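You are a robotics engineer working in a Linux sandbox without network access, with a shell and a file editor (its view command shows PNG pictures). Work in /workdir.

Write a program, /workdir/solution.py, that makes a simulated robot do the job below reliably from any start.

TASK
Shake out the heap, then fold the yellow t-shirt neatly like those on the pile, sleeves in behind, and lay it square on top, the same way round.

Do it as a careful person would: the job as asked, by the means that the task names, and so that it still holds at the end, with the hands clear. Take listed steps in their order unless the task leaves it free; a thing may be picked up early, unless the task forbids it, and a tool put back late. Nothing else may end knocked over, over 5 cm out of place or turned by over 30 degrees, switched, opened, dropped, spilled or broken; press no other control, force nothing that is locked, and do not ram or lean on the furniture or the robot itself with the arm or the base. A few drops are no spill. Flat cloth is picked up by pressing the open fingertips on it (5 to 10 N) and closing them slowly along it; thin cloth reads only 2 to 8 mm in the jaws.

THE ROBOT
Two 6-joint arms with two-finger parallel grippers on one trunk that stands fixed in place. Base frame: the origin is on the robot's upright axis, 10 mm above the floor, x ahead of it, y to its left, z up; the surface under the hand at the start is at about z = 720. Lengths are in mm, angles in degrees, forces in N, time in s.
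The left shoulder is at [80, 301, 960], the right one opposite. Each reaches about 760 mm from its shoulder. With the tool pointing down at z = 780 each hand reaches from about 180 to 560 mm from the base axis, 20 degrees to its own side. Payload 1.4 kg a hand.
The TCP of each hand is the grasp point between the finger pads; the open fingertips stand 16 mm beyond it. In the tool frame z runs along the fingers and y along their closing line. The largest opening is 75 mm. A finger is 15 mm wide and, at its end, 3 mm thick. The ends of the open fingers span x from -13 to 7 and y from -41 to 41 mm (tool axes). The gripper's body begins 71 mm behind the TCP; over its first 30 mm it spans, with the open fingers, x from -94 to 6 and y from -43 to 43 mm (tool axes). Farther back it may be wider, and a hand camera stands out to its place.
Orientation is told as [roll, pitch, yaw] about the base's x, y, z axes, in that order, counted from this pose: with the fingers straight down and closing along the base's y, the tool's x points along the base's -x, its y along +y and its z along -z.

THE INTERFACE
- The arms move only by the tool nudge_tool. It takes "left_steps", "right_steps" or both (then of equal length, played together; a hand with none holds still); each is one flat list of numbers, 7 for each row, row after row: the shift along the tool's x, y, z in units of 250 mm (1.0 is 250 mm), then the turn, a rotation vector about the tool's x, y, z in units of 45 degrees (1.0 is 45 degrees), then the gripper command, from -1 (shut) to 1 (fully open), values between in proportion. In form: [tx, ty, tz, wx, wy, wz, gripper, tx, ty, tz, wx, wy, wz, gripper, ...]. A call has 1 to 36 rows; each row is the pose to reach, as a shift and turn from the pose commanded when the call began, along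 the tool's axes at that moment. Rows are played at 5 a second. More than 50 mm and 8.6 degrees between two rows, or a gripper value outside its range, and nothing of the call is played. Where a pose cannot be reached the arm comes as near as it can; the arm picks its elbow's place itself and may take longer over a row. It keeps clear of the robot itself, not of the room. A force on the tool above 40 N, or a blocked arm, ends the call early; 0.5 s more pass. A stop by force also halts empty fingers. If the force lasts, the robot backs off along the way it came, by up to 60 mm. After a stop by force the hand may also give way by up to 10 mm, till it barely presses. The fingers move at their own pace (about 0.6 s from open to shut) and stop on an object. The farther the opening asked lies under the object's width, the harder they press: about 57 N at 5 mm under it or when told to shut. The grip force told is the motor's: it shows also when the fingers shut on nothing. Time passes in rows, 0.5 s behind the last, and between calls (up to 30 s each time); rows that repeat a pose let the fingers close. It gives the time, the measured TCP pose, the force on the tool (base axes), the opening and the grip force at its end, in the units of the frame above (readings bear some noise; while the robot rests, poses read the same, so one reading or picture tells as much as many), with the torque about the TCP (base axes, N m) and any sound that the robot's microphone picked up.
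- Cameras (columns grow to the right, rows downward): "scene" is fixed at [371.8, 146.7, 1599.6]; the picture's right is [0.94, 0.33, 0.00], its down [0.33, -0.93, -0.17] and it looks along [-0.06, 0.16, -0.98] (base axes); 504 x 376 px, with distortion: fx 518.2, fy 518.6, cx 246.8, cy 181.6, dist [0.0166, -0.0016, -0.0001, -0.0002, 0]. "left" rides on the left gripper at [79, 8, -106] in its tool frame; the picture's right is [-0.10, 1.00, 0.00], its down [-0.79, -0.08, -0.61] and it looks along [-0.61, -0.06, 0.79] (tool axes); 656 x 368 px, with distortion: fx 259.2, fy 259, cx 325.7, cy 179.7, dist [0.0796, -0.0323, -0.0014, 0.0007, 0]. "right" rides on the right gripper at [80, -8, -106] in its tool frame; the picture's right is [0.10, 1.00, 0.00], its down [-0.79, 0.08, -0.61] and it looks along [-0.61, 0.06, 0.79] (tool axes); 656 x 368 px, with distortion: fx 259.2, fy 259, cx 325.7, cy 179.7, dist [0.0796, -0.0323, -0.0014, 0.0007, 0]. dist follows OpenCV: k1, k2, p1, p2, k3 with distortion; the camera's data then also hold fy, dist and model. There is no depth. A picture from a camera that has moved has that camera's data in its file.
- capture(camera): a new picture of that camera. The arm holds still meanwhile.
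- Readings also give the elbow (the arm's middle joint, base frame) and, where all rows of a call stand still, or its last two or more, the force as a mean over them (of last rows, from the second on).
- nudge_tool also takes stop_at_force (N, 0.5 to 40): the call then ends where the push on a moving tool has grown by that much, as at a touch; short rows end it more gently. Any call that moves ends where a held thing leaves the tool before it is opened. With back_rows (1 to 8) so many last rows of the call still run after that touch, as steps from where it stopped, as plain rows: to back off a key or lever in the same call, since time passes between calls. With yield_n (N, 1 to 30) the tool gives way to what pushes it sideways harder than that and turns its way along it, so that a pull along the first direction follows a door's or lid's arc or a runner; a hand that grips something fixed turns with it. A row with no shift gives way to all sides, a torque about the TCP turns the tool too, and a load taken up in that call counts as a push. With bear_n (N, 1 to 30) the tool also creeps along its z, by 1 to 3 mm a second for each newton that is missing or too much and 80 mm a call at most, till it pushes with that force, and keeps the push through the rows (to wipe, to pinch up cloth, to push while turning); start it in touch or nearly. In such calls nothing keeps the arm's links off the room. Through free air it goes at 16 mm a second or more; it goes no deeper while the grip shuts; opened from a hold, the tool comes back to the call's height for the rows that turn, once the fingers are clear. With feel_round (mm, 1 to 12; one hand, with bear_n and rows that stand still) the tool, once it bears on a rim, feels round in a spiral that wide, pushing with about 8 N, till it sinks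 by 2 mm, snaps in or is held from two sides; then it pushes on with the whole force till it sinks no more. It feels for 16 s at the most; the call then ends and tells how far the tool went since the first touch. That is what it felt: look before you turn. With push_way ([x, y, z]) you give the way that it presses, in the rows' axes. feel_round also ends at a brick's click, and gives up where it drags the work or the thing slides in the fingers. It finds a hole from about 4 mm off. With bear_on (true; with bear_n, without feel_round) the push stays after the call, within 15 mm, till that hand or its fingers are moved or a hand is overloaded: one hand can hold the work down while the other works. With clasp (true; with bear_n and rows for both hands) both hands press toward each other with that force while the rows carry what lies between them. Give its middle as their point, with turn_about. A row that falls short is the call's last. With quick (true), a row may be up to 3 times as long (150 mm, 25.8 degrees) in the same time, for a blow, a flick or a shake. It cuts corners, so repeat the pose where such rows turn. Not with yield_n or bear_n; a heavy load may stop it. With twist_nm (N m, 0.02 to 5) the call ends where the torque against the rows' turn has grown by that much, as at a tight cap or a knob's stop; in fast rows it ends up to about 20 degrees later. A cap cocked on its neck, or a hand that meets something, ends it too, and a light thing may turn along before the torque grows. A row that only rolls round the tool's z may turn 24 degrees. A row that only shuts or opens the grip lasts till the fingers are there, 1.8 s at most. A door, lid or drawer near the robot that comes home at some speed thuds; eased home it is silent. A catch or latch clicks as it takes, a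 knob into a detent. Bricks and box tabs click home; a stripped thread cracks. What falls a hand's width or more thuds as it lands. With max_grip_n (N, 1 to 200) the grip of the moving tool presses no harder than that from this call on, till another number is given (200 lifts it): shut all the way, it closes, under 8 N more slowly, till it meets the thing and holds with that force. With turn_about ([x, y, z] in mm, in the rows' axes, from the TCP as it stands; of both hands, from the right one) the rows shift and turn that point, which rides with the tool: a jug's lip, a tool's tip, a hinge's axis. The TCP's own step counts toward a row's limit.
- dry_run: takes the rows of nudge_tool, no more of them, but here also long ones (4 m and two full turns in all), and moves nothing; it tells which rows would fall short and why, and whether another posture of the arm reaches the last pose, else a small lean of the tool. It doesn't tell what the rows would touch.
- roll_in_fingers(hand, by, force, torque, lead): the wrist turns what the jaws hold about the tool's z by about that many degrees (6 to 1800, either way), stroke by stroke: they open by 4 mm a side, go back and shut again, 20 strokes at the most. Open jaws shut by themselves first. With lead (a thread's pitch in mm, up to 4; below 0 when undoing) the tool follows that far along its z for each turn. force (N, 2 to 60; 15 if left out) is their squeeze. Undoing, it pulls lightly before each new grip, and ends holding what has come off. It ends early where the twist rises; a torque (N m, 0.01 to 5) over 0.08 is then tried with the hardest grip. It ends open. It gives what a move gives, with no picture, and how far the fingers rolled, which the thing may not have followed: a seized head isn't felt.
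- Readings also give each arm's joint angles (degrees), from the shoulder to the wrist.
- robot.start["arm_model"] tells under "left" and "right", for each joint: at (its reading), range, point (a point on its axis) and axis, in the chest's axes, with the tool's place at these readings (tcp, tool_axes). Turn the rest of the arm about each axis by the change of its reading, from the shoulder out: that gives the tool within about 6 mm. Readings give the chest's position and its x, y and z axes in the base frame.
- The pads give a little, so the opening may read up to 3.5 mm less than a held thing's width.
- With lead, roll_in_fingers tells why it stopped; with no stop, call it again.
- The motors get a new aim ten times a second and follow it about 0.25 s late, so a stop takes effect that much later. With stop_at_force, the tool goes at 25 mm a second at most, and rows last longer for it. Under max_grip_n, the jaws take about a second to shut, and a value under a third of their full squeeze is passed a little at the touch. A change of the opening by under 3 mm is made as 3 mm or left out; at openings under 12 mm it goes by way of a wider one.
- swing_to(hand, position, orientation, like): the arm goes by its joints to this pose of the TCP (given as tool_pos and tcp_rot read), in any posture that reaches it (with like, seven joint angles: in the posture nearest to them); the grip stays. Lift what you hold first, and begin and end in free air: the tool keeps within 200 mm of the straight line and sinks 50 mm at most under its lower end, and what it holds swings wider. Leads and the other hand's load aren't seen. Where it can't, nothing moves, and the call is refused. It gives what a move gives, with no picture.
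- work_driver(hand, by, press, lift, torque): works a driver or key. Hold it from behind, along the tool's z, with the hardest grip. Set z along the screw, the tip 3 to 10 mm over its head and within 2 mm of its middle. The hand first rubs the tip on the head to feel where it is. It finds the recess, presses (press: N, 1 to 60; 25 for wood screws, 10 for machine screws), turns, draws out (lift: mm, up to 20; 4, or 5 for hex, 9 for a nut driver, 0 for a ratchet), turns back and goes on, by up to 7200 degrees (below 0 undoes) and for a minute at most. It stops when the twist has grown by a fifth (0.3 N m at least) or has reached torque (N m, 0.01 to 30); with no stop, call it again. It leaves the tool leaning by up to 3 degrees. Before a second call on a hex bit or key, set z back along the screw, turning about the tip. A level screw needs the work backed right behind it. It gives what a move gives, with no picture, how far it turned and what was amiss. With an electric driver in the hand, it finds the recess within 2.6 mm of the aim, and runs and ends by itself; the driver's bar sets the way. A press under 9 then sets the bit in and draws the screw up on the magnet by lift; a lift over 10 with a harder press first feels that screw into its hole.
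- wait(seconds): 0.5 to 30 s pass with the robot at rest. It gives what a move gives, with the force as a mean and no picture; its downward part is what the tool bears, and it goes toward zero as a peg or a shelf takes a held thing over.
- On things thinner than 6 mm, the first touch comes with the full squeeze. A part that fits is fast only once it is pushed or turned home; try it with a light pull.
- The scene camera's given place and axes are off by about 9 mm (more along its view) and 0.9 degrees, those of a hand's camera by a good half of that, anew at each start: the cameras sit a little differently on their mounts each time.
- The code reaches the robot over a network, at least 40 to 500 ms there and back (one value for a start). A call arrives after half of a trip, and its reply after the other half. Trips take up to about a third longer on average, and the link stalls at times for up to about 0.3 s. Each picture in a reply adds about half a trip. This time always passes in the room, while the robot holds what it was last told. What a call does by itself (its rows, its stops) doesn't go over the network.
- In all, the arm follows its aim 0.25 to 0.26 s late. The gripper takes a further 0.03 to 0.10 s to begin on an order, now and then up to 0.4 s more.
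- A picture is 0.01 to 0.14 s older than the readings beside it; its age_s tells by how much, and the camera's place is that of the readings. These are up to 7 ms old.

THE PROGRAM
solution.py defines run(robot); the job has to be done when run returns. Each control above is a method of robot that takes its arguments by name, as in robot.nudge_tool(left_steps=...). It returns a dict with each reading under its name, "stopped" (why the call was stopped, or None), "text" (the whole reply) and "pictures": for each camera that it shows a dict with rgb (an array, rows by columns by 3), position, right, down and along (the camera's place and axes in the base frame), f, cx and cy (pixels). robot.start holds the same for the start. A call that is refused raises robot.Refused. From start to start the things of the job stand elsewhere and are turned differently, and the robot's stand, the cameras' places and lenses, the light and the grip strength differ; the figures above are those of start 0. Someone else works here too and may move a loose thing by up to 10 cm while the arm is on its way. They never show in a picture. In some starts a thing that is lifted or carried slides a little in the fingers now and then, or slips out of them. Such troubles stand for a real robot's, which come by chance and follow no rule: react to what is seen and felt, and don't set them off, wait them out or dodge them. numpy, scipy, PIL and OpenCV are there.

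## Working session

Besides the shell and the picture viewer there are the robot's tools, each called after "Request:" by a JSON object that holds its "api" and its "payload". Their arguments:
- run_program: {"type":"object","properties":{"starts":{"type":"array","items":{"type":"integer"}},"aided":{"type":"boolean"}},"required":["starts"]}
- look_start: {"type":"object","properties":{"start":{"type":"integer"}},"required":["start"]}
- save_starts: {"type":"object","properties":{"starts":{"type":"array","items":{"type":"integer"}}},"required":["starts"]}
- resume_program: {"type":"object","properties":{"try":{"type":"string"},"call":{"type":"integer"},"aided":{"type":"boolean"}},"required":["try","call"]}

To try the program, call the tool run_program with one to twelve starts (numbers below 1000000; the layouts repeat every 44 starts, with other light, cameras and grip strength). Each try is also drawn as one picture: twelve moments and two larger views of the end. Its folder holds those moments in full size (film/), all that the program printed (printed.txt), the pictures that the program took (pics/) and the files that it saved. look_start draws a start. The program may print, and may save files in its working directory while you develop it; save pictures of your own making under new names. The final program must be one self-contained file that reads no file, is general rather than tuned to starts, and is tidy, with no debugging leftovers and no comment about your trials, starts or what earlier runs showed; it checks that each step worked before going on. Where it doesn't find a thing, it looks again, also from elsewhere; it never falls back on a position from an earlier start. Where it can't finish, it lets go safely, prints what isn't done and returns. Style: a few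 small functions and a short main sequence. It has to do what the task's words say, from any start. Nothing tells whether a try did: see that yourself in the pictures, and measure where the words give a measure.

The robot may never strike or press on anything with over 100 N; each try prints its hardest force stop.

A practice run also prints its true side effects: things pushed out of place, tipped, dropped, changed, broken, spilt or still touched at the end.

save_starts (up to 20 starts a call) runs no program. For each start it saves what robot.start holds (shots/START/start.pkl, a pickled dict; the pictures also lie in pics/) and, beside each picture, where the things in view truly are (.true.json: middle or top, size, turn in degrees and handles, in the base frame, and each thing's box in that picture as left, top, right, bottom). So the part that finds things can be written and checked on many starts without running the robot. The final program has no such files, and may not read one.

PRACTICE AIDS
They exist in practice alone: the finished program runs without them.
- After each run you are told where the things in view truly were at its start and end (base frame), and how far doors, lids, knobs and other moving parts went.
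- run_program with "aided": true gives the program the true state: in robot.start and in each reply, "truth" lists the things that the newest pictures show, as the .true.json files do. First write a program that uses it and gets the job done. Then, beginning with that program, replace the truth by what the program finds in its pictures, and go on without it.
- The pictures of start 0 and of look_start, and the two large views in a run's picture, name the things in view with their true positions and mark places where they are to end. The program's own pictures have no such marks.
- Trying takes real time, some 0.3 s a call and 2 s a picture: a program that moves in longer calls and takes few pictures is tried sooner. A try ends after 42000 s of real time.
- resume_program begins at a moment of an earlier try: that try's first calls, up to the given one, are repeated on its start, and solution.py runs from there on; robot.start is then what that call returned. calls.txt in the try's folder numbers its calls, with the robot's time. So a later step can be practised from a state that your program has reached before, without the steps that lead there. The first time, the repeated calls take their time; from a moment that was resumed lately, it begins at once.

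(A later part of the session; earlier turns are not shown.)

```bash
cd /workdir; cat src/a_geometry.py src/b_vision.py
```

```text
"""Shake out a heaped t-shirt, fold it with the sleeves behind and lay it on the pile."""
from itertools import product

import cv2
import numpy as np
from scipy import ndimage
from scipy.optimize import least_squares
from scipy.spatial.transform import Rotation

LEFT, RIGHT = HANDS = ("left", "right")
ARM_BASE = {LEFT: np.array([60.0, 300.0]), RIGHT: np.array([60.0, -300.0])}
SHOULDER_OUT, SHOULDER_Z, UPPER_ARM, FOREARM, WRIST_LINK = 20.0, 960.0, 264.0, 252.2, 74.0
JOINT_MIN = np.array([-130, -80, 16, -70, -80, -113])
JOINT_MAX = np.array([130, 110, 156, 98, 80, 113])
TIP = np.array([-3.0, 0.0, 16.0])  # fingertips from the TCP, tool axes
WRIST = np.array([-41.0, 0.0, -182.3])  # wrist from the fingertips
LENS = np.array([82.0, 0.0, -122.0])  # hand camera from the fingertips
DOWN = np.diag([-1.0, 1.0, -1.0])
OPEN = 75.0
FINGER_HALF = 10.0
LEAN_CHANGES = np.array(sorted(range(-100, 101), key=abs))
JOINT_STIFFNESS = np.array([80e3, 80e3, 40e3])  # shoulder, elbow, wrist: N mm per radian
# How far off the readings may be: the six joints, the arm's base, the camera's turn and its shift.
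LIKELY_ERROR = np.array([0.3, 0.6, 0.5, 3, 3, 3, 12, 12, 4, 0.4, 0.4, 0.4, 5, 5, 6])
JOINTS, BASE, LENS_TURN, LENS_SHIFT = slice(0, 6), slice(6, 9), slice(9, 12), slice(12, 15)
PARK = {LEFT: dict(at=(230, 640), h=220, yaw=60, lean=10), RIGHT: dict(at=(290, -480), h=240, yaw=0, lean=10)}
WORK_MIDDLE = np.array([440.0, 380.0])
HANDOVER = np.array([275.0, 245.0])  # where both hands can pick up cloth
# Half the outline of the spread shirt: along it from the hem, and across from its middle line.
HALF_SHIRT = np.array([(0, 157), (242, 157), (237, 198), (315, 235), (388, 133), (425, 57), (412, 0)], float)
PRINT_CONTRAST = 0.055


class Failed(Exception):
    """A step did not work."""


def persist(tries, step, *args):
    """Repeat a step until it works, but only so often."""
    for _ in range(tries - 1):
        try:
            return step(*args)
        except Failed as failure:
            print("trying again:", failure)
    return step(*args)


# ---------------------------------------------------------------- geometry

def heading(degrees):
    return np.array([np.cos(np.radians(degrees)), np.sin(np.radians(degrees))])


def bearing(vector):
    return float(np.degrees(np.arctan2(vector[1], vector[0])))


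def wrap(degrees):
    return (degrees + 180) % 360 - 180


def length(vector):
    return np.linalg.norm(vector, axis=-1)


def tool_axes(yaw, lean, roll=0.0):
    """Fingers down and turned by yaw; their tips then point ahead by lean and to the left by roll."""
    angles = np.stack(np.broadcast_arrays(yaw, -np.asarray(lean), roll), -1)
    return Rotation.from_euler("ZYX", angles, degrees=True).as_matrix() @ DOWN


def joints_for(hand, tip, axes):
    """The arm's joint angles for a pose of the fingertips."""
    wrist = tip + axes @ WRIST
    away = wrist[..., :2] - ARM_BASE[hand]
    swing = np.arctan2(away[..., 1], away[..., 0])
    cos, sin = np.cos(swing)[..., None], np.sin(swing)[..., None]
    out = cos * axes[..., 0, :] + sin * axes[..., 1, :]
    across = cos * axes[..., 1, :] - sin * axes[..., 0, :]
    pitch = np.arctan2(out[..., 2], -axes[..., 2, 2])
    r = length(away) - SHOULDER_OUT - WRIST_LINK * np.sin(pitch)
    z = wrist[..., 2] - SHOULDER_Z + WRIST_LINK * np.cos(pitch)
    elbow = np.arccos(np.clip((r * r + z * z - UPPER_ARM ** 2 - FOREARM ** 2) / (2 * UPPER_ARM * FOREARM), -1, 1))
    shoulder = np.arctan2(r, z) - np.arctan2(FOREARM * np.sin(elbow), UPPER_ARM + FOREARM * np.cos(elbow))
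    return np.degrees(np.stack([swing, shoulder, elbow, np.pi - pitch - shoulder - elbow,
                                np.arcsin(np.clip(across[..., 2], -1, 1)),
                                np.arctan2(-across[..., 0], across[..., 1])], -1))


def pose_for(hand, joints):
    """The pose of the fingertips at these joint angles."""
    swing, shoulder, elbow, nod, tilt, spin = joints
    pitch = 180 - shoulder - elbow - nod
    z, r = UPPER_ARM * heading(shoulder) + FOREARM * heading(shoulder + elbow) + WRIST_LINK * heading(180 - pitch)
    axes = tool_axes(swing, pitch, tilt) @ Rotation.from_euler("z", -spin, degrees=True).as_matrix()
    wrist = np.append(ARM_BASE[hand] + (SHOULDER_OUT + r) * heading(swing), SHOULDER_Z + z)
    return wrist - axes @ WRIST, axes


def within_range(joints):
    return ((joints > JOINT_MIN) & (joints < JOINT_MAX)).all(-1)


# ---------------------------------------------------------------- pictures

def project(picture, place, axes, points):
    """Pixels of points, for a camera at that place with those axes; far outside where out of view."""
    local = (points - place) @ axes
    depth = np.maximum(local[..., 2], 1e-3)
    x, y = local[..., 0] / depth, local[..., 1] / depth
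    k1, k2, p1, p2, k3 = picture["dist"]
    r = np.minimum(x * x + y * y, 2.6)
    scale = 1 + k1 * r + k2 * r * r + k3 * r ** 3
    x, y = np.clip(x, -3, 3), np.clip(y, -3, 3)
    return np.stack([picture["f"] * (x * scale + 2 * p1 * x * y + p2 * (r + 2 * x * x)) + picture["cx"],
                     picture["fy"] * (y * scale + 2 * p2 * x * y + p1 * (r + 2 * y * y)) + picture["cy"]], -1)


def clear_of_gripper(picture, tip, axes):
    """Which pixels of a hand camera its own open gripper leaves free."""
    finger = np.array([(-13, 33, 6), (15, 33, 6), (15, 46, 6), (-13, 46, 6),
                       (15, 30, -66), (15, 68, -66), (-60, 30, -76), (-60, 90, -76)])
    body = np.array([(x, y, -84) for x in (16, -90) for y in (-66, 66)])
    free = np.ones(picture["rgb"].shape[:2], np.uint8)
    for part in (finger, finger * [1, -1, 1], body):
        pixels = project(picture, picture["place"], picture["axes"], tip + part @ axes.T)
        cv2.fillConvexPoly(free, cv2.convexHull(pixels.astype(np.int32)), 0)
    return free


class TopView:
    """A level plane as seen from above, pieced together from pictures."""

    def __init__(self, pictures, z, low=(120, -480), high=(920, 920), cell=2.0):
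        self.low, self.cell = np.array(low, float), cell
        self.xy = np.stack(np.meshgrid(*[np.arange(a, b, cell) for a, b in zip(low, high)], indexing="ij"), -1)
        points = np.dstack([self.xy, np.full(self.xy.shape[:2], z)])
        self.rgb = np.zeros(points.shape, np.float32)
        slant = np.full(points.shape[:2], np.inf)
        for picture in pictures:
            pixels = project(picture, picture["place"], picture["axes"], points).astype(np.float32)
            own = length(self.xy - picture["place"][:2]) / (picture["place"][2] - z)
            better = (cv2.remap(picture["free"], pixels, None, cv2.INTER_NEAREST) > 0) & (own < np.minimum(slant, 1.6))
            self.rgb[better] = cv2.remap(picture["rgb"], pixels, None, cv2.INTER_LINEAR,
                                         borderMode=cv2.BORDER_REPLICATE)[better]
            slant[better] = own[better]
        self.seen = np.isfinite(slant)
        red, green, blue = cv2.split(cv2.GaussianBlur(self.rgb, (0, 0), 1.5 / cell))
        yellow = (np.minimum(red, green) - blue > 0.26 * (red + 12)) & (green - blue > 0.5 * (red - blue))
        self.cloth = ndimage.binary_opening(ndimage.binary_fill_holes(yellow & self.seen), iterations=2)

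    def garments(self, ignore=None):
        """The yellow patches, largest first, leaving out what a box covers."""
        labels, count = ndimage.label(self.cloth & ~ignore.covers(self.xy, 25) if ignore else self.cloth)
        patches = [labels == k for k in range(1, count + 1)]
        return sorted((p for p in patches if p.sum() * self.cell ** 2 > 8000), key=np.sum, reverse=True)

    def printed(self, patch):
        """Where a patch differs most in hue from plain cloth, and by how much."""
        smooth = cv2.GaussianBlur(self.rgb, (0, 0), 3 / self.cell) + 8
        hue = smooth / smooth.sum(-1, keepdims=True)
        inner = ndimage.distance_transform_edt(patch) * self.cell > 12
        odd = cv2.GaussianBlur(length(hue - np.median(hue[patch], 0)) * inner, (0, 0), 12 / self.cell)
        return self.xy[np.unravel_index(odd.argmax(), odd.shape)], odd.max()


class Box:
    """A rectangle on the table: u runs along it from its middle, v to the left."""

    def __init__(self, middle, direction, size=(0, 0)):
        self.middle, self.direction, self.size = np.asarray(middle, float), direction, np.asarray(size, float)
        self.axes = np.array([heading(direction), heading(direction + 90)])

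    def at(self, u, v):
        return self.middle + u * self.axes[0] + v * self.axes[1]

    def local(self, points):
        return (points - self.middle) @ self.axes.T

    def covers(self, points, margin=0):
        return (abs(self.local(points)) < self.size / 2 + margin).all(-1)


class Garment:
    """A yellow patch in a top view."""

    def __init__(self, view, patch):
        self.view, self.patch = view, patch
        self.points = view.xy[patch]
        self.area = patch.sum() * view.cell ** 2
        contour = max(cv2.findContours(patch.astype(np.uint8), cv2.RETR_EXTERNAL, cv2.CHAIN_APPROX_NONE)[0], key=len)
        self.outline = view.xy[contour[:, 0, 1], contour[:, 0, 0]]
        self.depth = ndimage.distance_transform_edt(patch)[patch] * view.cell
        self.mark, contrast = view.printed(patch)
        self.face_up = contrast > PRINT_CONTRAST

    def farthest(self, direction, inside=0):
        """The point farthest in a direction among those that lie so far inside the outline."""
        points = self.points[self.depth >= inside]
        return points[np.argmax(points @ heading(direction))]

    def box(self, roughly):
        """The rectangle whose sides follow the outline best, pointing roughly in this direction."""
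        def misfit(x):
            return (abs(Box(x[:2], x[2]).local(self.outline)) - x[3:] / 2).max(-1)

        turns = roughly + np.arange(-45, 46, 3)
        spans = [np.ptp(Box((0, 0), turn).local(self.outline), axis=0) for turn in turns]
        best = np.argmin(np.prod(spans, -1))
        x = least_squares(misfit, [*self.points.mean(0), turns[best], *spans[best]], loss="soft_l1", f_scale=3).x
        return Box(x[:2], x[2], x[3:])

    def as_spread(self):
        """The place of a spread shirt that fits the outline best (a box at the hem's middle), and their overlap."""
        shape = np.vstack([HALF_SHIRT, HALF_SHIRT[::-1] * [1, -1]]).astype(np.float32)

        def inside_by(x, points):
            return np.array([cv2.pointPolygonTest(shape, tuple(p), True) for p in Box(x[:2], x[2]).local(points)])

        guess = [*self.points.mean(0) - [210, 0], 0]
        x = least_squares(inside_by, guess, args=(self.outline[::4],), loss="cauchy", f_scale=6,
                          jac=lambda x, p: np.transpose([inside_by(x + d, p) - inside_by(x - d, p) for d in np.eye(3) / 2])).x
        shared = self.area * np.mean(inside_by(x, self.points[::7]) > 0)
        return Box(x[:2], x[2]), shared / (self.area + cv2.contourArea(shape) - shared)
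```

```bash
cd /workdir; cat src/c_rig.py src/d_calibrate.py
```

```text
# ---------------------------------------------------------------- the robot

class Rig:
    """Both arms and their cameras, with the errors of their readings taken out.

    A hand's state is: at (x, y), h (over the table), yaw, lean, roll, grip (opening) and press (N).
    """

    def __init__(self, robot):
        self.robot, self.reading = robot, robot.start
        self.table = 730.0
        self.error = {hand: np.zeros(len(LIKELY_ERROR)) for hand in HANDS}
        self.state, self.command, self.planned, self.mount = {}, {}, {}, {}
        for hand in HANDS:
            tip, axes = self.read_pose(hand)
            picture = robot.start["pictures"][hand]
            lens = np.stack([picture[k] for k in ("right", "down", "along")], -1)
            self.mount[hand] = axes.T @ (picture["position"] - tip), axes.T @ lens
        self.take_bearings()

    def read_pose(self, hand):
        axes = Rotation.from_euler("xyz", self.reading[hand + "_tcp_rot"], degrees=True).as_matrix() @ DOWN
        return self.reading[hand + "_tool_pos"] + axes @ TIP, axes

    def true_pose(self, hand):
        tip, axes = pose_for(hand, joints_for(hand, *self.read_pose(hand)) + self.error[hand][JOINTS])
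        return tip + self.error[hand][BASE], axes

    def take_bearings(self):
        """Make the poses now read the commanded ones."""
        for hand in HANDS:
            self.command[hand] = self.read_pose(hand)
            tip, axes = self.true_pose(hand)
            yaw, pitch, roll = Rotation.from_matrix(axes @ DOWN).as_euler("ZYX", degrees=True)
            grip = self.state[hand]["grip"] if hand in self.state else OPEN
            self.state[hand] = dict(at=tip[:2], h=tip[2] - self.table, yaw=yaw, lean=-pitch, roll=roll, grip=grip, press=0)
            try:
                self.robot.swing_to(hand=hand, position=list(self.reading[hand + "_tool_pos"]),
                                    orientation=list(self.reading[hand + "_tcp_rot"]),
                                    like=list(self.reading[hand + "_joint angles"]))
            except self.robot.Refused as e:
                print(e)  # DEV
                pass

    def aim(self, hand, state):
        """The joint angles to command for a state, leaning more or less where the reach needs it; or None."""
        error = self.error[hand]
        options = tool_axes(state["yaw"], state["lean"] + LEAN_CHANGES, state["roll"])
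        tips = np.append(state["at"], self.table + state["h"]) - error[BASE] + np.outer(abs(options[:, 2, 0]), [0, 0, FINGER_HALF])
        joints = joints_for(hand, tips, options) - error[JOINTS]
        usable = within_range(joints)
        if not usable.any():
            return None
        joints = joints[usable.argmax()]
        links = [SHOULDER_OUT, UPPER_ARM * heading(joints[1])[1], FOREARM * heading(joints[1] + joints[2])[1]]
        levers = length(state["at"] - ARM_BASE[hand]) - np.cumsum(links)
        joints[1:4] += np.degrees(state["press"] * levers / JOINT_STIFFNESS)
        return joints

    def way_to(self, hand, goal, count):
        """Evenly spaced commands from a hand's state to the goal: straight if possible, else by the joints."""
        states = [{key: start + (goal[key] - start) * k / count for key, start in self.state[hand].items()} for k in range(count + 1)]
        joints = [self.aim(hand, state) for state in states[1:]]
        if joints[-1] is None:
            raise Failed(f"{np.round(goal['at'])} is out of the {hand} hand's reach")
        if any(angles is None for angles in joints):
            joints = np.linspace(joints_for(hand, *self.planned[hand]), joints[-1], count + 1)[1:]
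        return [(*pose_for(hand, angles), state["grip"]) for angles, state in zip(joints, states[1:])]

    def rows_to(self, goals, step, turn, least):
        """As few commands as take the hands to their goals without too long a step."""
        for count in range(least, 100):
            rows = {hand: self.way_to(hand, goal, count) for hand, goal in goals.items()}
            if all(length(a[0] - b[0]) < step and Rotation.from_matrix(a[1].T @ b[1]).magnitude() < np.radians(turn)
                   for hand, poses in rows.items() for a, b in zip([self.planned[hand]] + poses, poses)):
                return rows
        raise Failed("there is no smooth way for the arm")

    def move(self, ways, quick=False, step=None):
        """Take each hand through its list of waypoints; a waypoint names what changes."""
        step = step or (110 if quick else 45)
        rows = {hand: [] for hand in ways}
        before, self.planned = dict(self.state), dict(self.command)
        try:
            for points in zip(*ways.values()):
                goals = {hand: {key: np.asarray(point.get(key, value), float) for key, value in self.state[hand].items()}
                         for hand, point in zip(ways, points)}
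                least = max(point.get("rows", 1) for point in points)
                for hand, poses in self.rows_to(goals, points[0].get("step", step), 24 if quick else 8, least).items():
                    rows[hand] += poses
                    self.planned[hand] = poses[-1][:2]
                self.state.update(goals)
        except Failed:
            self.state = before
            raise
        for first in range(0, len(rows[hand]), 36):
            self.play({hand: poses[first:first + 36] for hand, poses in rows.items()}, quick)

    def play(self, rows, quick):
        steps = {}
        for hand, poses in rows.items():
            tip0, axes0 = self.command[hand]
            steps[hand + "_steps"] = [float(value) for tip, axes, grip in poses for value in (
                *axes0.T @ (tip - axes @ TIP - tip0 + axes0 @ TIP) / 250,
                *Rotation.from_matrix(axes0.T @ axes).as_rotvec(degrees=True) / 45,
                np.clip(2 * grip / OPEN - 1, -1, 1))]
            self.command[hand] = poses[-1][:2]
        try:
            self.reading = self.robot.nudge_tool(quick=quick, **steps)
            trouble = self.reading["stopped"] or next((key for key in self.reading if "out of reach" in key), None)
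        except self.robot.Refused as refusal:
            trouble = str(refusal)
        if trouble:
            self.take_bearings()
            raise Failed(trouble)

    def camera(self, picture, error):
        """The true place and axes of the camera that took a picture."""
        offset, lens = self.mount[picture["hand"]]
        tip, axes = pose_for(picture["hand"], picture["joints"] + error[JOINTS])
        turn = Rotation.from_rotvec(error[LENS_TURN], degrees=True).as_matrix()
        return tip + error[BASE] + axes @ (offset + error[LENS_SHIFT]), axes @ turn @ lens

    def look(self, hand, **where):
        """Take a picture with a hand's camera from a waypoint."""
        self.move({hand: [{"grip": OPEN, "roll": 0, "press": 0, **where}, {}]}, quick=True)
        picture = dict(self.robot.capture(camera=hand)["pictures"][hand], hand=hand)
        picture.update(place=picture["position"], axes=np.stack([picture[k] for k in ("right", "down", "along")], -1))
        offset, lens = self.mount[hand]
        axes = picture["axes"] @ lens.T
        tip = picture["place"] - axes @ offset
        picture.update(joints=joints_for(hand, tip, axes), free=clear_of_gripper(picture, tip, axes))
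        picture["place"], picture["axes"] = self.camera(picture, self.error[hand])
        return picture

    def park(self, *hands):
        self.move({hand: [dict(h=max(self.state[hand]["h"], 160), press=0), dict(PARK[hand], roll=0, grip=OPEN)]
                   for hand in hands}, quick=True)

    def holds(self, hand):
        return self.reading[hand + "_gripper_width"] > 0.7


# ---------------------------------------------------------------- getting to know the place

def find_print(rig):
    """Where the print of the pile's top shirt is."""
    pictures = []
    for y, yaw in ((-20, 0), (-200, 0), (-120, -30), (60, 10)):
        pictures.append(rig.look(RIGHT, at=(275, y), h=250, yaw=yaw, lean=-5))
        view = TopView(pictures[-1:], rig.table + 40)
        for patch in view.garments():
            spot, strength = view.printed(patch)
            print('patch', patch.sum() * 4, spot, strength)  # DEV
            if strength > PRINT_CONTRAST and view.seen[length(view.xy - spot) < 45].all():
                return np.append(spot, rig.table + 40), pictures[-1]
    raise Failed("the pile is not to be seen")


def viewpoints(rig, hand, mark):
    """Widely differing waypoints from which a hand's camera sees the mark."""
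    options = np.array(list(product(range(-100, 101, 10), range(-20, 41, 10), range(-30, 31, 15),
                                    range(-36, 37, 12), (240, 300, 360))), float)
    turn, lean, roll, aside, distance = options.T
    yaw = bearing(mark[:2] - ARM_BASE[hand]) + turn
    axes = tool_axes(yaw, lean, roll)
    ray = np.stack(np.broadcast_arrays(-0.36, np.tan(np.radians(aside)), 1), -1)
    lens = mark - np.einsum("nij,nj->ni", axes, ray * (distance / length(ray))[:, None])
    tip = lens - axes @ LENS
    usable = (within_range(joints_for(hand, tip, axes)) & within_range(joints_for(hand, tip + [0, 0, FINGER_HALF], axes))
              & (tip[:, 0] > 235) & (lens[:, 0] > 210) & (tip[:, 2] > mark[2] + 110) & (lens[:, 2] > mark[2] + 0.65 * distance))
    for wish_turn, wish in product((-90, 0, 90), ((-20, 0, -36, 240), (30, 0, -36, 360), (30, 0, 36, 240), (-20, 0, 36, 360))):
        k = np.argmin(length((options - [wish_turn, *wish]) / [10, 15, 40, 12, 80]) + 1e3 * ~usable)
        yield dict(at=tip[k, :2], h=tip[k, 2] - rig.table, yaw=yaw[k], lean=lean[k], roll=roll[k])


def sight(picture, pattern, mark):
    """The pixel at which a picture shows the pattern that lies near the mark, or None."""
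    view = TopView([picture], mark[2], mark[:2] - 120, mark[:2] + 120, 1.0)
    if not view.cloth.any():
        return None
    view.rgb[~view.seen] = np.median(view.rgb[view.cloth], 0)
    match = cv2.matchTemplate(view.rgb, pattern, cv2.TM_CCOEFF_NORMED)
    middle = view.xy[np.unravel_index(match.argmax(), match.shape)] + (np.array(pattern.shape[:2]) - 1) / 2
    if match.max() < 0.7 or not view.seen[length(view.xy - middle) < 18].all():
        return None
    return project(picture, picture["place"], picture["axes"], np.append(middle, mark[2]))


def calibrate(rig):
    """Find the errors of joints and camera mounts by watching the pile's print from many sides."""
    rig.park(LEFT)
    mark, picture = find_print(rig)
    pattern = TopView([picture], mark[2], mark[:2] - 30, mark[:2] + 30.5, 1.0).rgb
    sightings = []
    for hand in (RIGHT, LEFT):
        pictures = [rig.look(hand, **where) for where in viewpoints(rig, hand, mark)]
        found = [(picture, pixel) for picture in pictures if (pixel := sight(picture, pattern, mark)) is not None]
        rig.park(hand)
        print(hand, 'found', len(found))  # DEV
        if len(found) < 7:
            raise Failed("the pile's print was lost from view")
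        sightings += found

    def misfit(x):
        errors = dict(zip(HANDS, np.split(x[3:], 2)))
        off = [project(picture, *rig.camera(picture, errors[picture["hand"]]), mark + x[:3]) - pixel for picture, pixel in sightings]
        return np.concatenate([np.ravel(off) / 0.7, x[3:] / np.tile(LIKELY_ERROR, 2)])

    fit = least_squares(misfit, np.zeros(3 + 2 * len(LIKELY_ERROR)), loss="soft_l1", f_scale=2)
    print('fit', np.abs(fit.fun[:-30]).mean().round(2), *np.split(fit.x[3:], 2), mark + fit.x[:3])  # DEV
    if np.abs(fit.fun[:2 * len(sightings)]).mean() > 2:
        raise Failed("the pile did not lie still")
    rig.error = dict(zip(HANDS, np.split(fit.x[3:], 2)))
    rig.take_bearings()
    return mark + fit.x[:3]


def touch(rig, hand, spot, above):
    """The height at which the fingertips, coming down from above, meet the table."""
    over = dict(at=spot, yaw=bearing(spot - ARM_BASE[hand]), lean=0, roll=0, grip=35, h=170)
    rig.move({hand: [over, dict(h=above + 15)]}, quick=True)
    for h in np.arange(above, above - 120, -7.0):
        rig.move({hand: [dict(h=h)]})
        tip, axes = rig.true_pose(hand)
        reached = tip[2] - FINGER_HALF * abs(axes[2, 0]) - rig.table
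        if reached - h > 13:
            rig.move({hand: [dict(h=170)]}, quick=True)
            return reached
    raise Failed("the table was not found")


def look_down(rig, hand, direction):
    """A picture, from high up, of the band of table that runs in this direction from the arm's base."""
    side = -1 if hand == LEFT else 1
    turn = dict(yaw=direction + 85 * side, lean=-16, roll=-28 * side)
    tip = np.append(ARM_BASE[hand] + 345 * heading(direction), 470) - tool_axes(**turn) @ LENS
    return rig.look(hand, at=tip[:2], h=tip[2], **turn)


def survey(rig, hand, near, height, ignore=None):
    """The garment nearest to a point, looked at from above until all of its outline has been seen."""
    first = bearing(near - ARM_BASE[hand])
    directions = [d for d in first + 18 * np.array([0.5, -0.5, 1.5, -1.5, 2.5, -2.5, 3.5, -3.5, 4.5, -4.5]) if abs(d) < 64]
    pictures = [look_down(rig, hand, directions.pop(0))]
    while directions:
        pictures.append(look_down(rig, hand, directions.pop(0)))
        view = TopView(pictures, rig.table + height)
        patches = view.garments(ignore)
        if patches:
            patch = min(patches, key=lambda p: length(view.xy[p] - near).min())
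            hidden = view.xy[ndimage.binary_dilation(patch, iterations=5) & ~view.seen]
            if len(hidden) < 10:
                return Garment(view, patch)
            directions.sort(key=lambda d: abs(d - bearing(hidden[0] - ARM_BASE[hand])))
    raise Failed("the garment could not be seen whole")


def find_pile(rig, near, height):
    """The top shirt of the pile as a box that points toward its collar."""
    pile = survey(rig, RIGHT, near, height)
    return pile.box(bearing(pile.points.mean(0) - pile.mark))


def bare_spot(wish, shirt, pile):
    """The spot nearest to the wished one where nothing lies on the table."""
    spots = np.array(list(product(range(250, 460, 10), range(0, 650, 10))), float)
    free = (length(spots[:, None] - shirt.points[::20]).min(1) > 55) & ~pile.covers(spots, 70)
    return spots[np.argmin(length(spots - wish) + 1e4 * ~free)]


def prepare(rig):
    """Calibrate the arms, feel for the table, and find the pile and the heap."""
    mark = persist(3, calibrate, rig)
    pile = find_pile(rig, mark[:2], mark[2] - rig.table - 8)
    rig.park(RIGHT)
    heap = survey(rig, LEFT, WORK_MIDDLE, 4, pile)
    table = touch(rig, LEFT, bare_spot((430, 550), heap, pile), mark[2] - rig.table - 20)
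    rig.park(LEFT)
    rig.error[RIGHT][BASE][2] += table - touch(rig, RIGHT, bare_spot((260, 220), heap, pile), table + 14)
    rig.table += table
    rig.take_bearings()
    rig.park(RIGHT)
    return pile, mark[2] - rig.table
```

```bash
cd /workdir; cat src/e_spread.py; cat dev/hooks.py dev/mk2.sh dev/show.py dev/fake.py dev/src.py
```

```text
# ---------------------------------------------------------------- handling cloth

def pinch(rig, grips, opening, force, clear=70):
    """Pick up cloth at each hand's waypoint; where nothing is caught, try a little farther in."""
    rig.move({hand: [dict(h=max(rig.state[hand]["h"], clear)), {"roll": 0, **grip, "h": clear, "grip": opening}, dict(h=45)]
              for hand, grip in grips.items()}, quick=True)
    for farther in (0, 8, 16):
        rig.move({hand: [dict(at=grip["at"] + farther * heading(grip["inward"]), h=25, grip=opening, rows=2), dict(h=7),
                         dict(h=1, press=0.6 * force), dict(press=force), dict(grip=0, press=1.3 * force, rows=5),
                         dict(press=force, rows=2), dict(h=10, press=0)] for hand, grip in grips.items()})
        grips = {hand: grip for hand, grip in grips.items() if not rig.holds(hand)}
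        if not grips:
            return
        opening, force = opening + 5, force + 1.5
    raise Failed("the cloth was not caught")


def carry(rig, ways, **how):
    """Move with cloth in the hands and make sure that it is still there."""
    rig.move(ways, **how)
    if not all(rig.holds(hand) for hand in ways):
        raise Failed("the cloth slipped out")


def abreast(span, way):
    """Waypoints for both hands side by side, from the right hand's (x, y, h, lean)."""
    return {LEFT: [dict(at=(x, y + span), h=h, yaw=20, lean=lean) for x, y, h, lean in way],
            RIGHT: [dict(at=(x, y), h=h, yaw=58, lean=lean) for x, y, h, lean in way]}


def let_go(rig, hands, away):
    rig.move({hand: [dict(grip=35, h=rig.state[hand]["h"] + 2, rows=2),
                     dict(at=rig.state[hand]["at"] + away, h=rig.state[hand]["h"] + 20),
                     dict(h=rig.state[hand]["h"] + 60)] for hand in hands})


def grip_at(hand, spot, inward, lean=20):
    return dict(at=spot, inward=inward, yaw=bearing(spot - ARM_BASE[hand]), lean=lean)


def can_pick(rig, hand, spot, pile):
    """Whether a hand reaches a spot on the table with its camera clear of the table and the pile."""
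    joints = rig.aim(hand, dict(grip_at(hand, spot, 0), h=0, roll=0, press=0))
    if joints is None or spot[0] < 225:
        return False
    tip, axes = pose_for(hand, joints)
    lens = tip + axes @ LENS
    return lens[2] - rig.table > (68 if pile.covers(lens[:2], 35) else 42)


def hand_over(rig, grip):
    """Draw a corner to where the right hand can take it."""
    pinch(rig, {LEFT: dict(grip, yaw=bearing(grip["at"] - ARM_BASE[LEFT]), lean=0)}, 28, 4, clear=150)
    high = np.clip(length(grip["at"] - HANDOVER) / 3, 20, 130)
    carry(rig, {LEFT: [dict(at=(grip["at"] + HANDOVER) / 2, h=high), dict(at=HANDOVER, h=14, yaw=35, lean=0)]})
    let_go(rig, [LEFT], (0, 0))


# ---------------------------------------------------------------- spreading the shirt

def ends(shirt):
    """Grips for the two corners that lie farthest apart: the one nearer to the right arm comes first."""
    hull = cv2.convexHull(shirt.outline.astype(np.float32))[:, 0]
    a, b = np.unravel_index(length(hull[:, None] - hull).argmax(), (len(hull),) * 2)
    near, far = sorted(hull[[a, b]], key=lambda p: length(p - ARM_BASE[RIGHT]))
    along = bearing(far - near)
    return (grip_at(RIGHT, shirt.farthest(along + 180, 12), along),
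            grip_at(LEFT, shirt.farthest(along, 12), along + 180))


def shake_out(rig, right, left):
    """Lift the shirt by its cuffs, shake it and lay it down with its hem toward the robot."""
    pinch(rig, {LEFT: left, RIGHT: right}, 28, 4, clear=150)
    span = 2 * HALF_SHIRT[:, 1].max() - 10
    carry(rig, {hand: [dict(h=150)] + way for hand, way in abreast(span - 100, [(420, 180, 430, 60)]).items()})
    carry(rig, abreast(span, [(420, 180, 430, 60)]), step=25)
    carry(rig, abreast(span, [(480, 180, 480, 72), (380, 180, 400, 52)] * 3 + [(420, 180, 430, 60)]), quick=True, step=140)
    carry(rig, abreast(span, [(250, 225, 400, 50), (245, 225, 310, 40), (390, 220, 160, 40), (530, 215, 85, 40)]), step=38)
    let_go(rig, HANDS, (0, 0))


def turn_over(rig, shirt, pile):
    """Shake the shirt out again with each cuff in the other hand."""
    hand_over(rig, grip_at(LEFT, shirt.farthest(65, 12), -115))
    shirt = survey(rig, LEFT, HANDOVER + [150, 50], 4, pile)
    shake_out(rig, grip_at(RIGHT, shirt.farthest(-140, 12), 40), grip_at(LEFT, shirt.farthest(-50, 12), 130))


def fling(rig, right, left):
    """Take the shirt by the corners of its hem and fling it out flat."""
    pinch(rig, {LEFT: left, RIGHT: right}, 36, 4.5)
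    span = length(rig.state[LEFT]["at"] - rig.state[RIGHT]["at"]) + 5
    carry(rig, abreast(span, [(370, 260, 250, 50), (260, 270, 490, 75)]))
    carry(rig, abreast(span, [(388, 260, 480, 80), (518, 245, 485, 85), (520, 245, 490, 85), (514, 245, 361, 75),
                              (480, 252, 233, 60), (432, 262, 123, 45), (362, 272, 54, 35), (295, 280, 20, 30),
                              (268, 282, 10, 28)]), quick=True, step=145)
    let_go(rig, HANDS, (-20, 0))


def spread_step(rig, shirt, pile):
    """Do what brings the shirt nearer to lying flat on its face, hem toward the robot."""
    right, left = grip_at(RIGHT, shirt.farthest(-135, 20), 45), grip_at(LEFT, shirt.farthest(135, 20), -45)
    hem = left["at"] - right["at"]
    opened = shirt.area > 80000 and 235 < length(hem) < 310 and abs(bearing(hem) - 90) < 25
    print('opened', opened, round(length(hem)), round(bearing(hem)))  # DEV
    if not opened:
        right, left = ends(shirt)
    if opened and shirt.face_up:
        turn_over(rig, shirt, pile)
    elif not can_pick(rig, RIGHT, right["at"], pile):
        hand_over(rig, right)
    elif opened:
        fling(rig, right, dict(left, yaw=20, lean=0))
    else:
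        shake_out(rig, right, left)


# ======== DEV HOOKS
import builtins, json, pickle, time, traceback, glob
np.set_printoptions(suppress=True, precision=1, linewidth=200)
def print(*a):
    with open('log.txt', 'a') as f: builtins.print(*a, file=f)
class Spy:
    def __init__(s, robot, n=0):
        s.r = robot; s.start = robot.start; s.Refused = robot.Refused; s.n = n; s.t0 = time.time(); s.shirt = None; s.pile = None; s.rig = None; s.t = 0
    def __getattr__(s, name):
        def call(**kw):
            s.n += 1
            r = getattr(s.r, name)(**kw)
            for t in r.get('truth', []):
                if name == 'capture' and t['name'] == 'yellow t-shirt': s.shirt = t; s.own = np.array(t['own_corners'] + [t['neck']])
                if t['name'].startswith('folded') and (s.pile is None or t['centre'][2] >= s.pile['centre'][2] - 5): s.pile = t
            if name == 'nudge_tool' and s.rig:
                rig = s.rig; rig.reading = r; o = f"[{s.n} t={r['time_s']:.0f} w={time.time()-s.t0:.0f}]"
                for a in HANDS:
                    if a + '_steps' in kw:
                        p, R = rig.true_pose(a)
                        o += f" {a[0].upper()} {(p-[0,0,rig.table]).round().astype(int)} l{np.degrees(np.arctan2(-R[2,0],-R[2,2])):.0f} e{(rig.read_pose(a)[0]-rig.command[a][0]).round().astype(int)} g{r[a+'_gripper_width']}"
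                print(o, r['stopped'] or '', *[l for l in r['text'].split('\n') if 'out of reach' in l or 'sound' in l])
            return r
        return call
_look = Rig.look
def save(rig, p, name):
    s = rig.robot; f = f'{s.n:03d}_{name}'
    cv2.imwrite(f + '.png', p['rgb'][:, :, ::-1])
    d = {k: v for k, v in p.items() if k not in ('rgb', 'free')}
    if 'place' in p: d.update(position=p['place'], right=p['axes'][:, 0], down=p['axes'][:, 1], along=p['axes'][:, 2]); pickle.dump(dict(p, zt=rig.table, shirt=s.shirt, pile=s.pile), open(f + '.pkl', 'wb'))
    json.dump({**{k: (v.tolist() if isinstance(v, np.ndarray) else v) for k, v in d.items()}, 'shirt': s.shirt, 'zt': float(rig.table)}, open(f + '.json', 'w'))
def look(self, hand, **where):
    p = _look(self, hand, **where); save(self, p, TAG[0] + '_' + hand); return p
Rig.look = look
TAG = ['cal']
def snap(rig, name='f'):
    save(rig, rig.robot.capture(camera='scene')['pictures']['scene'], name + '_scene')
    s = rig.robot
    if s.shirt: print(f'[{s.n}] own', s.own.astype(int).tolist(), 'open', s.shirt['lies_open'], 'top', round(s.shirt['top_z'] - rig.table))
def checkpoint(rig, name):
    s = rig.robot; pickle.dump({k: v for k, v in vars(rig).items() if k != 'robot'}, open(f'rig{s.n}.pk', 'wb')); print('CHECKPOINT', name, s.n)
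def resume(robot, run, n):
    rig = Rig.__new__(Rig); vars(rig).update(pickle.load(open(f'/workdir/runs/{run}/rig{n}.pk', 'rb'))); rig.robot = robot; robot.n = n; robot.rig = rig; return rig
_init = Rig.__init__
def init(self, robot): robot.rig = self; _init(self, robot)
Rig.__init__ = init
def run(robot):
    try: main(Spy(robot))
    except Exception: print(traceback.format_exc()); builtins.print('CRASH')
_survey = survey
def survey(rig, hand, near, height, ignore=None):
    g = _survey(rig, hand, near, height, ignore); s = rig.robot
    v = g.view; im = v.rgb.astype(np.uint8)
    pickle.dump(dict(rgb=im, seen=v.seen, patch=g.patch, low=v.low, cell=v.cell, shirt=s.shirt, pile=s.pile), open(f'{s.n:03d}_{TAG[0]}.top', 'wb'))
    print(f'[{s.n}] survey {TAG[0]} area {g.area:.0f} print {v.printed(g.patch)[1]:.3f}', (s.own[:, :2].astype(int).tolist(), s.shirt['lies_open'], round(s.shirt['top_z'] - rig.table)) if s.shirt else '')
    return g
#!/bin/bash
cd /workdir; (cat src/[a-y]_*.py dev/hooks.py -) > solution.py; python3 -m py_compile solution.py
# show.py run pats cols scale [x0 x1 y0 y1]
import sys,glob,os,pickle,cv2,numpy as np; sys.path.insert(0,'/workdir/dev')
from mont import mont
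def draw(t,box,k,pts=(),polys=()):
    x0,x1,y0,y1=box; c=t['cell']
    X,Y=np.meshgrid(np.arange(x1,x0,-k),np.arange(y1,y0,-k),indexing='ij')
    im=cv2.remap(t['rgb'],((Y-t['low'][1])/c).astype('f'),((X-t['low'][0])/c).astype('f'),cv2.INTER_CUBIC)[:,:,::-1].copy()
    px=lambda q:(int(round((y1-q[1])/k)),int(round((x1-q[0])/k)))
    for x in range(0,1000,100):
        for y in range(-500,1000,100): cv2.drawMarker(im,px((x,y)),(255,0,0),0,3)
        cv2.putText(im,str(x//100),(0,px((x,0))[1]+4),0,.35,(255,80,0))
    for y in range(-500,1000,100): cv2.putText(im,str(y//100),(px((0,y))[0]-4,im.shape[0]-3),0,.35,(255,80,0))
    if t.get('shirt'):
        for i,q in enumerate(t['shirt']['own_corners']+[t['shirt']['neck']]): cv2.circle(im,px(q),1,(0,0,255),-1); cv2.putText(im,str(i),px(q),0,.35,(0,0,255))
    for q in list(pts)+t.get('marks',[]): cv2.circle(im,px(q),3,(0,140,0),1)
    for P in list(polys)+t.get('polys',[]): cv2.polylines(im,[np.array([px(q) for q in P])],True,(200,0,200))
    return im
def files(run,pat):
    for d in sorted(sum([glob.glob(f'/workdir/runs/{r}'+('' if 'start' in r else '*')) for r in run.split(',')],[]),key=lambda d:(d.split('/')[-1][:3],int(d.split('start')[-1]))):
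        for f in sorted(sum([glob.glob(f'{d}/*_{p}.top') for p in pat.split(',')],[])): yield f,d.split('start')[-1]+' '+os.path.basename(f)[:-4]
if __name__=='__main__':
    run,pat,cols,k=sys.argv[1:5]; box=[float(v) for v in sys.argv[5:9]] or [150,800,50,800]
    if run=='.': run=sorted(os.listdir('/workdir/runs'))[-1][:3]
    ims=[];lab=[]
    for f,l in files(run,pat):
        t=pickle.load(open(f,'rb')); b=box
        if len(box)<4:
            i,j=np.nonzero(t['patch']); c=t['low']+t['cell']*np.array([i.min()+i.max(),j.min()+j.max()])/2; b=[c[0]-box[0],c[0]+box[0],c[1]-box[-1],c[1]+box[-1]]
        ims.append(draw(t,b,float(k))); lab.append(l)
    cv2.imwrite('/workdir/view/a.png',mont(ims,int(cols),lab))
"""kinematic stand-in: python3 dev/fake.py <<E code using rig E"""
import sys,io,contextlib; sys.path.insert(0,'/workdir/dev')
import colfit as CF
exec(open('/workdir/dev/src.py').read())
BALLS=np.load('/workdir/dev/balls.npy')
class Fake:
    class Refused(Exception): pass
    def __init__(s,n=2):
        s.start=pickle.load(open(f'/workdir/shots/{n}/start.pkl','rb')); s.r=dict(s.start); s.m=mounts(n); s.verbose=1; s.t=0
    def pose(s,a):
        R=Rotation.from_euler('xyz',s.r[a+'_tcp_rot'],degrees=True).as_matrix()@DOWN; return np.array(s.r[a+'_tool_pos']),R
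    def swing_to(s,**k): return s.r
    def capture(s,camera):
        p,R=s.pose(camera); o,C=s.m[camera]; C=R@C
        return {'pictures':{camera:dict(s.start['pictures'][camera],position=p+R@(TIP+o),right=C[:,0],down=C[:,1],along=C[:,2])}}
    def nudge_tool(s,quick=False,**k):
        P0={a:s.pose(a) for a in HANDS}; G=[]; low=[]; near=[]; ln={a:[] for a in HANDS}
        for i in range(len(next(iter(k.values())))//7):
            for a in HANDS:
                if a+'_steps' in k:
                    r=np.array(k[a+'_steps'][7*i:7*i+7]); p,R=P0[a]; p=p+R@r[:3]*250; R=R@Rotation.from_rotvec(r[3:6]*45,degrees=True).as_matrix(); q,Q=s.pose(a)
                    assert length(p-q)<(150 if quick else 50) and np.degrees(Rotation.from_matrix(Q.T@R).magnitude())<(25.8 if quick else 8.6)
                    s.r[a+'_tool_pos']=p; s.r[a+'_tcp_rot']=Rotation.from_matrix(R@DOWN).as_euler('xyz',degrees=True); s.r[a+'_gripper_width']=max(3,(r[6]+1)*37.5)
                    c=p+R@(TIP+LENS); low.append(c[2]-730); near.append(min(c[0],p[0]-23) if abs(p[1])<520 and min(c[2],p[2])<900 else 999); ln[a].append(-Rotation.from_matrix(R@DOWN).as_euler('ZYX',degrees=True)[1])
            P=[s.pose(a) for a in HANDS]
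            G.append(CF.gap(BALLS,np.array([[np.vstack([p+R@TIP,R.T,CF.chain(a,p+R@TIP,R)]) for a,(p,R) in zip(HANDS,P)]]))[0])
        s.t+=.2*len(G)+.7
        if s.verbose or min(G)<15 or min(near)<192 or min(low)<35: print(f'rows {len(G)} gap {min(G):.0f}@{np.argmin(G)} camh {min(low):.0f} camx {min(near):.0f}',*[f'{a[0]} {s.pose(a)[0].round()} lean {min(v):.0f}..{max(v):.0f}' for a,v in ln.items() if v])
        return s.r
robot=Fake(); rig=Rig(robot)
if __name__=='__main__': exec(sys.stdin.read())
import glob,pickle,json,sys
sys.path.insert(0,'/workdir/dev')
from mont import mont
exec(''.join(open(f).read() for f in sorted(glob.glob('/workdir/src/[a-y]_*.py'))))
np.set_printoptions(suppress=True,precision=1,linewidth=200)
def pk(pat): return [pickle.load(open(f,'rb')) for f in sorted(glob.glob('/workdir/runs/'+pat+'.pkl'))]
def truth(s):
    th=[]
    for c in ('scene','left','right'): th+=json.load(open(f'/workdir/shots/{s}/pics/000_{c}.true.json'))['things']
    return max([t for t in th if 'folded' in t['name']],key=lambda t:t['centre'][2]),[t for t in th if t['name']=='yellow t-shirt'][0]
def mounts(s):
    st=pickle.load(open(f'/workdir/shots/{s}/start.pkl','rb')); m={}
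    for a in HANDS:
        R=Rotation.from_euler('xyz',st[a+'_tcp_rot'],degrees=True).as_matrix()@DOWN; p=st['pictures'][a]
        m[a]=R.T@(p['position']-st[a+'_tool_pos'])-TIP,R.T@np.stack([p[k] for k in ('right','down','along')],-1)
    return m
```

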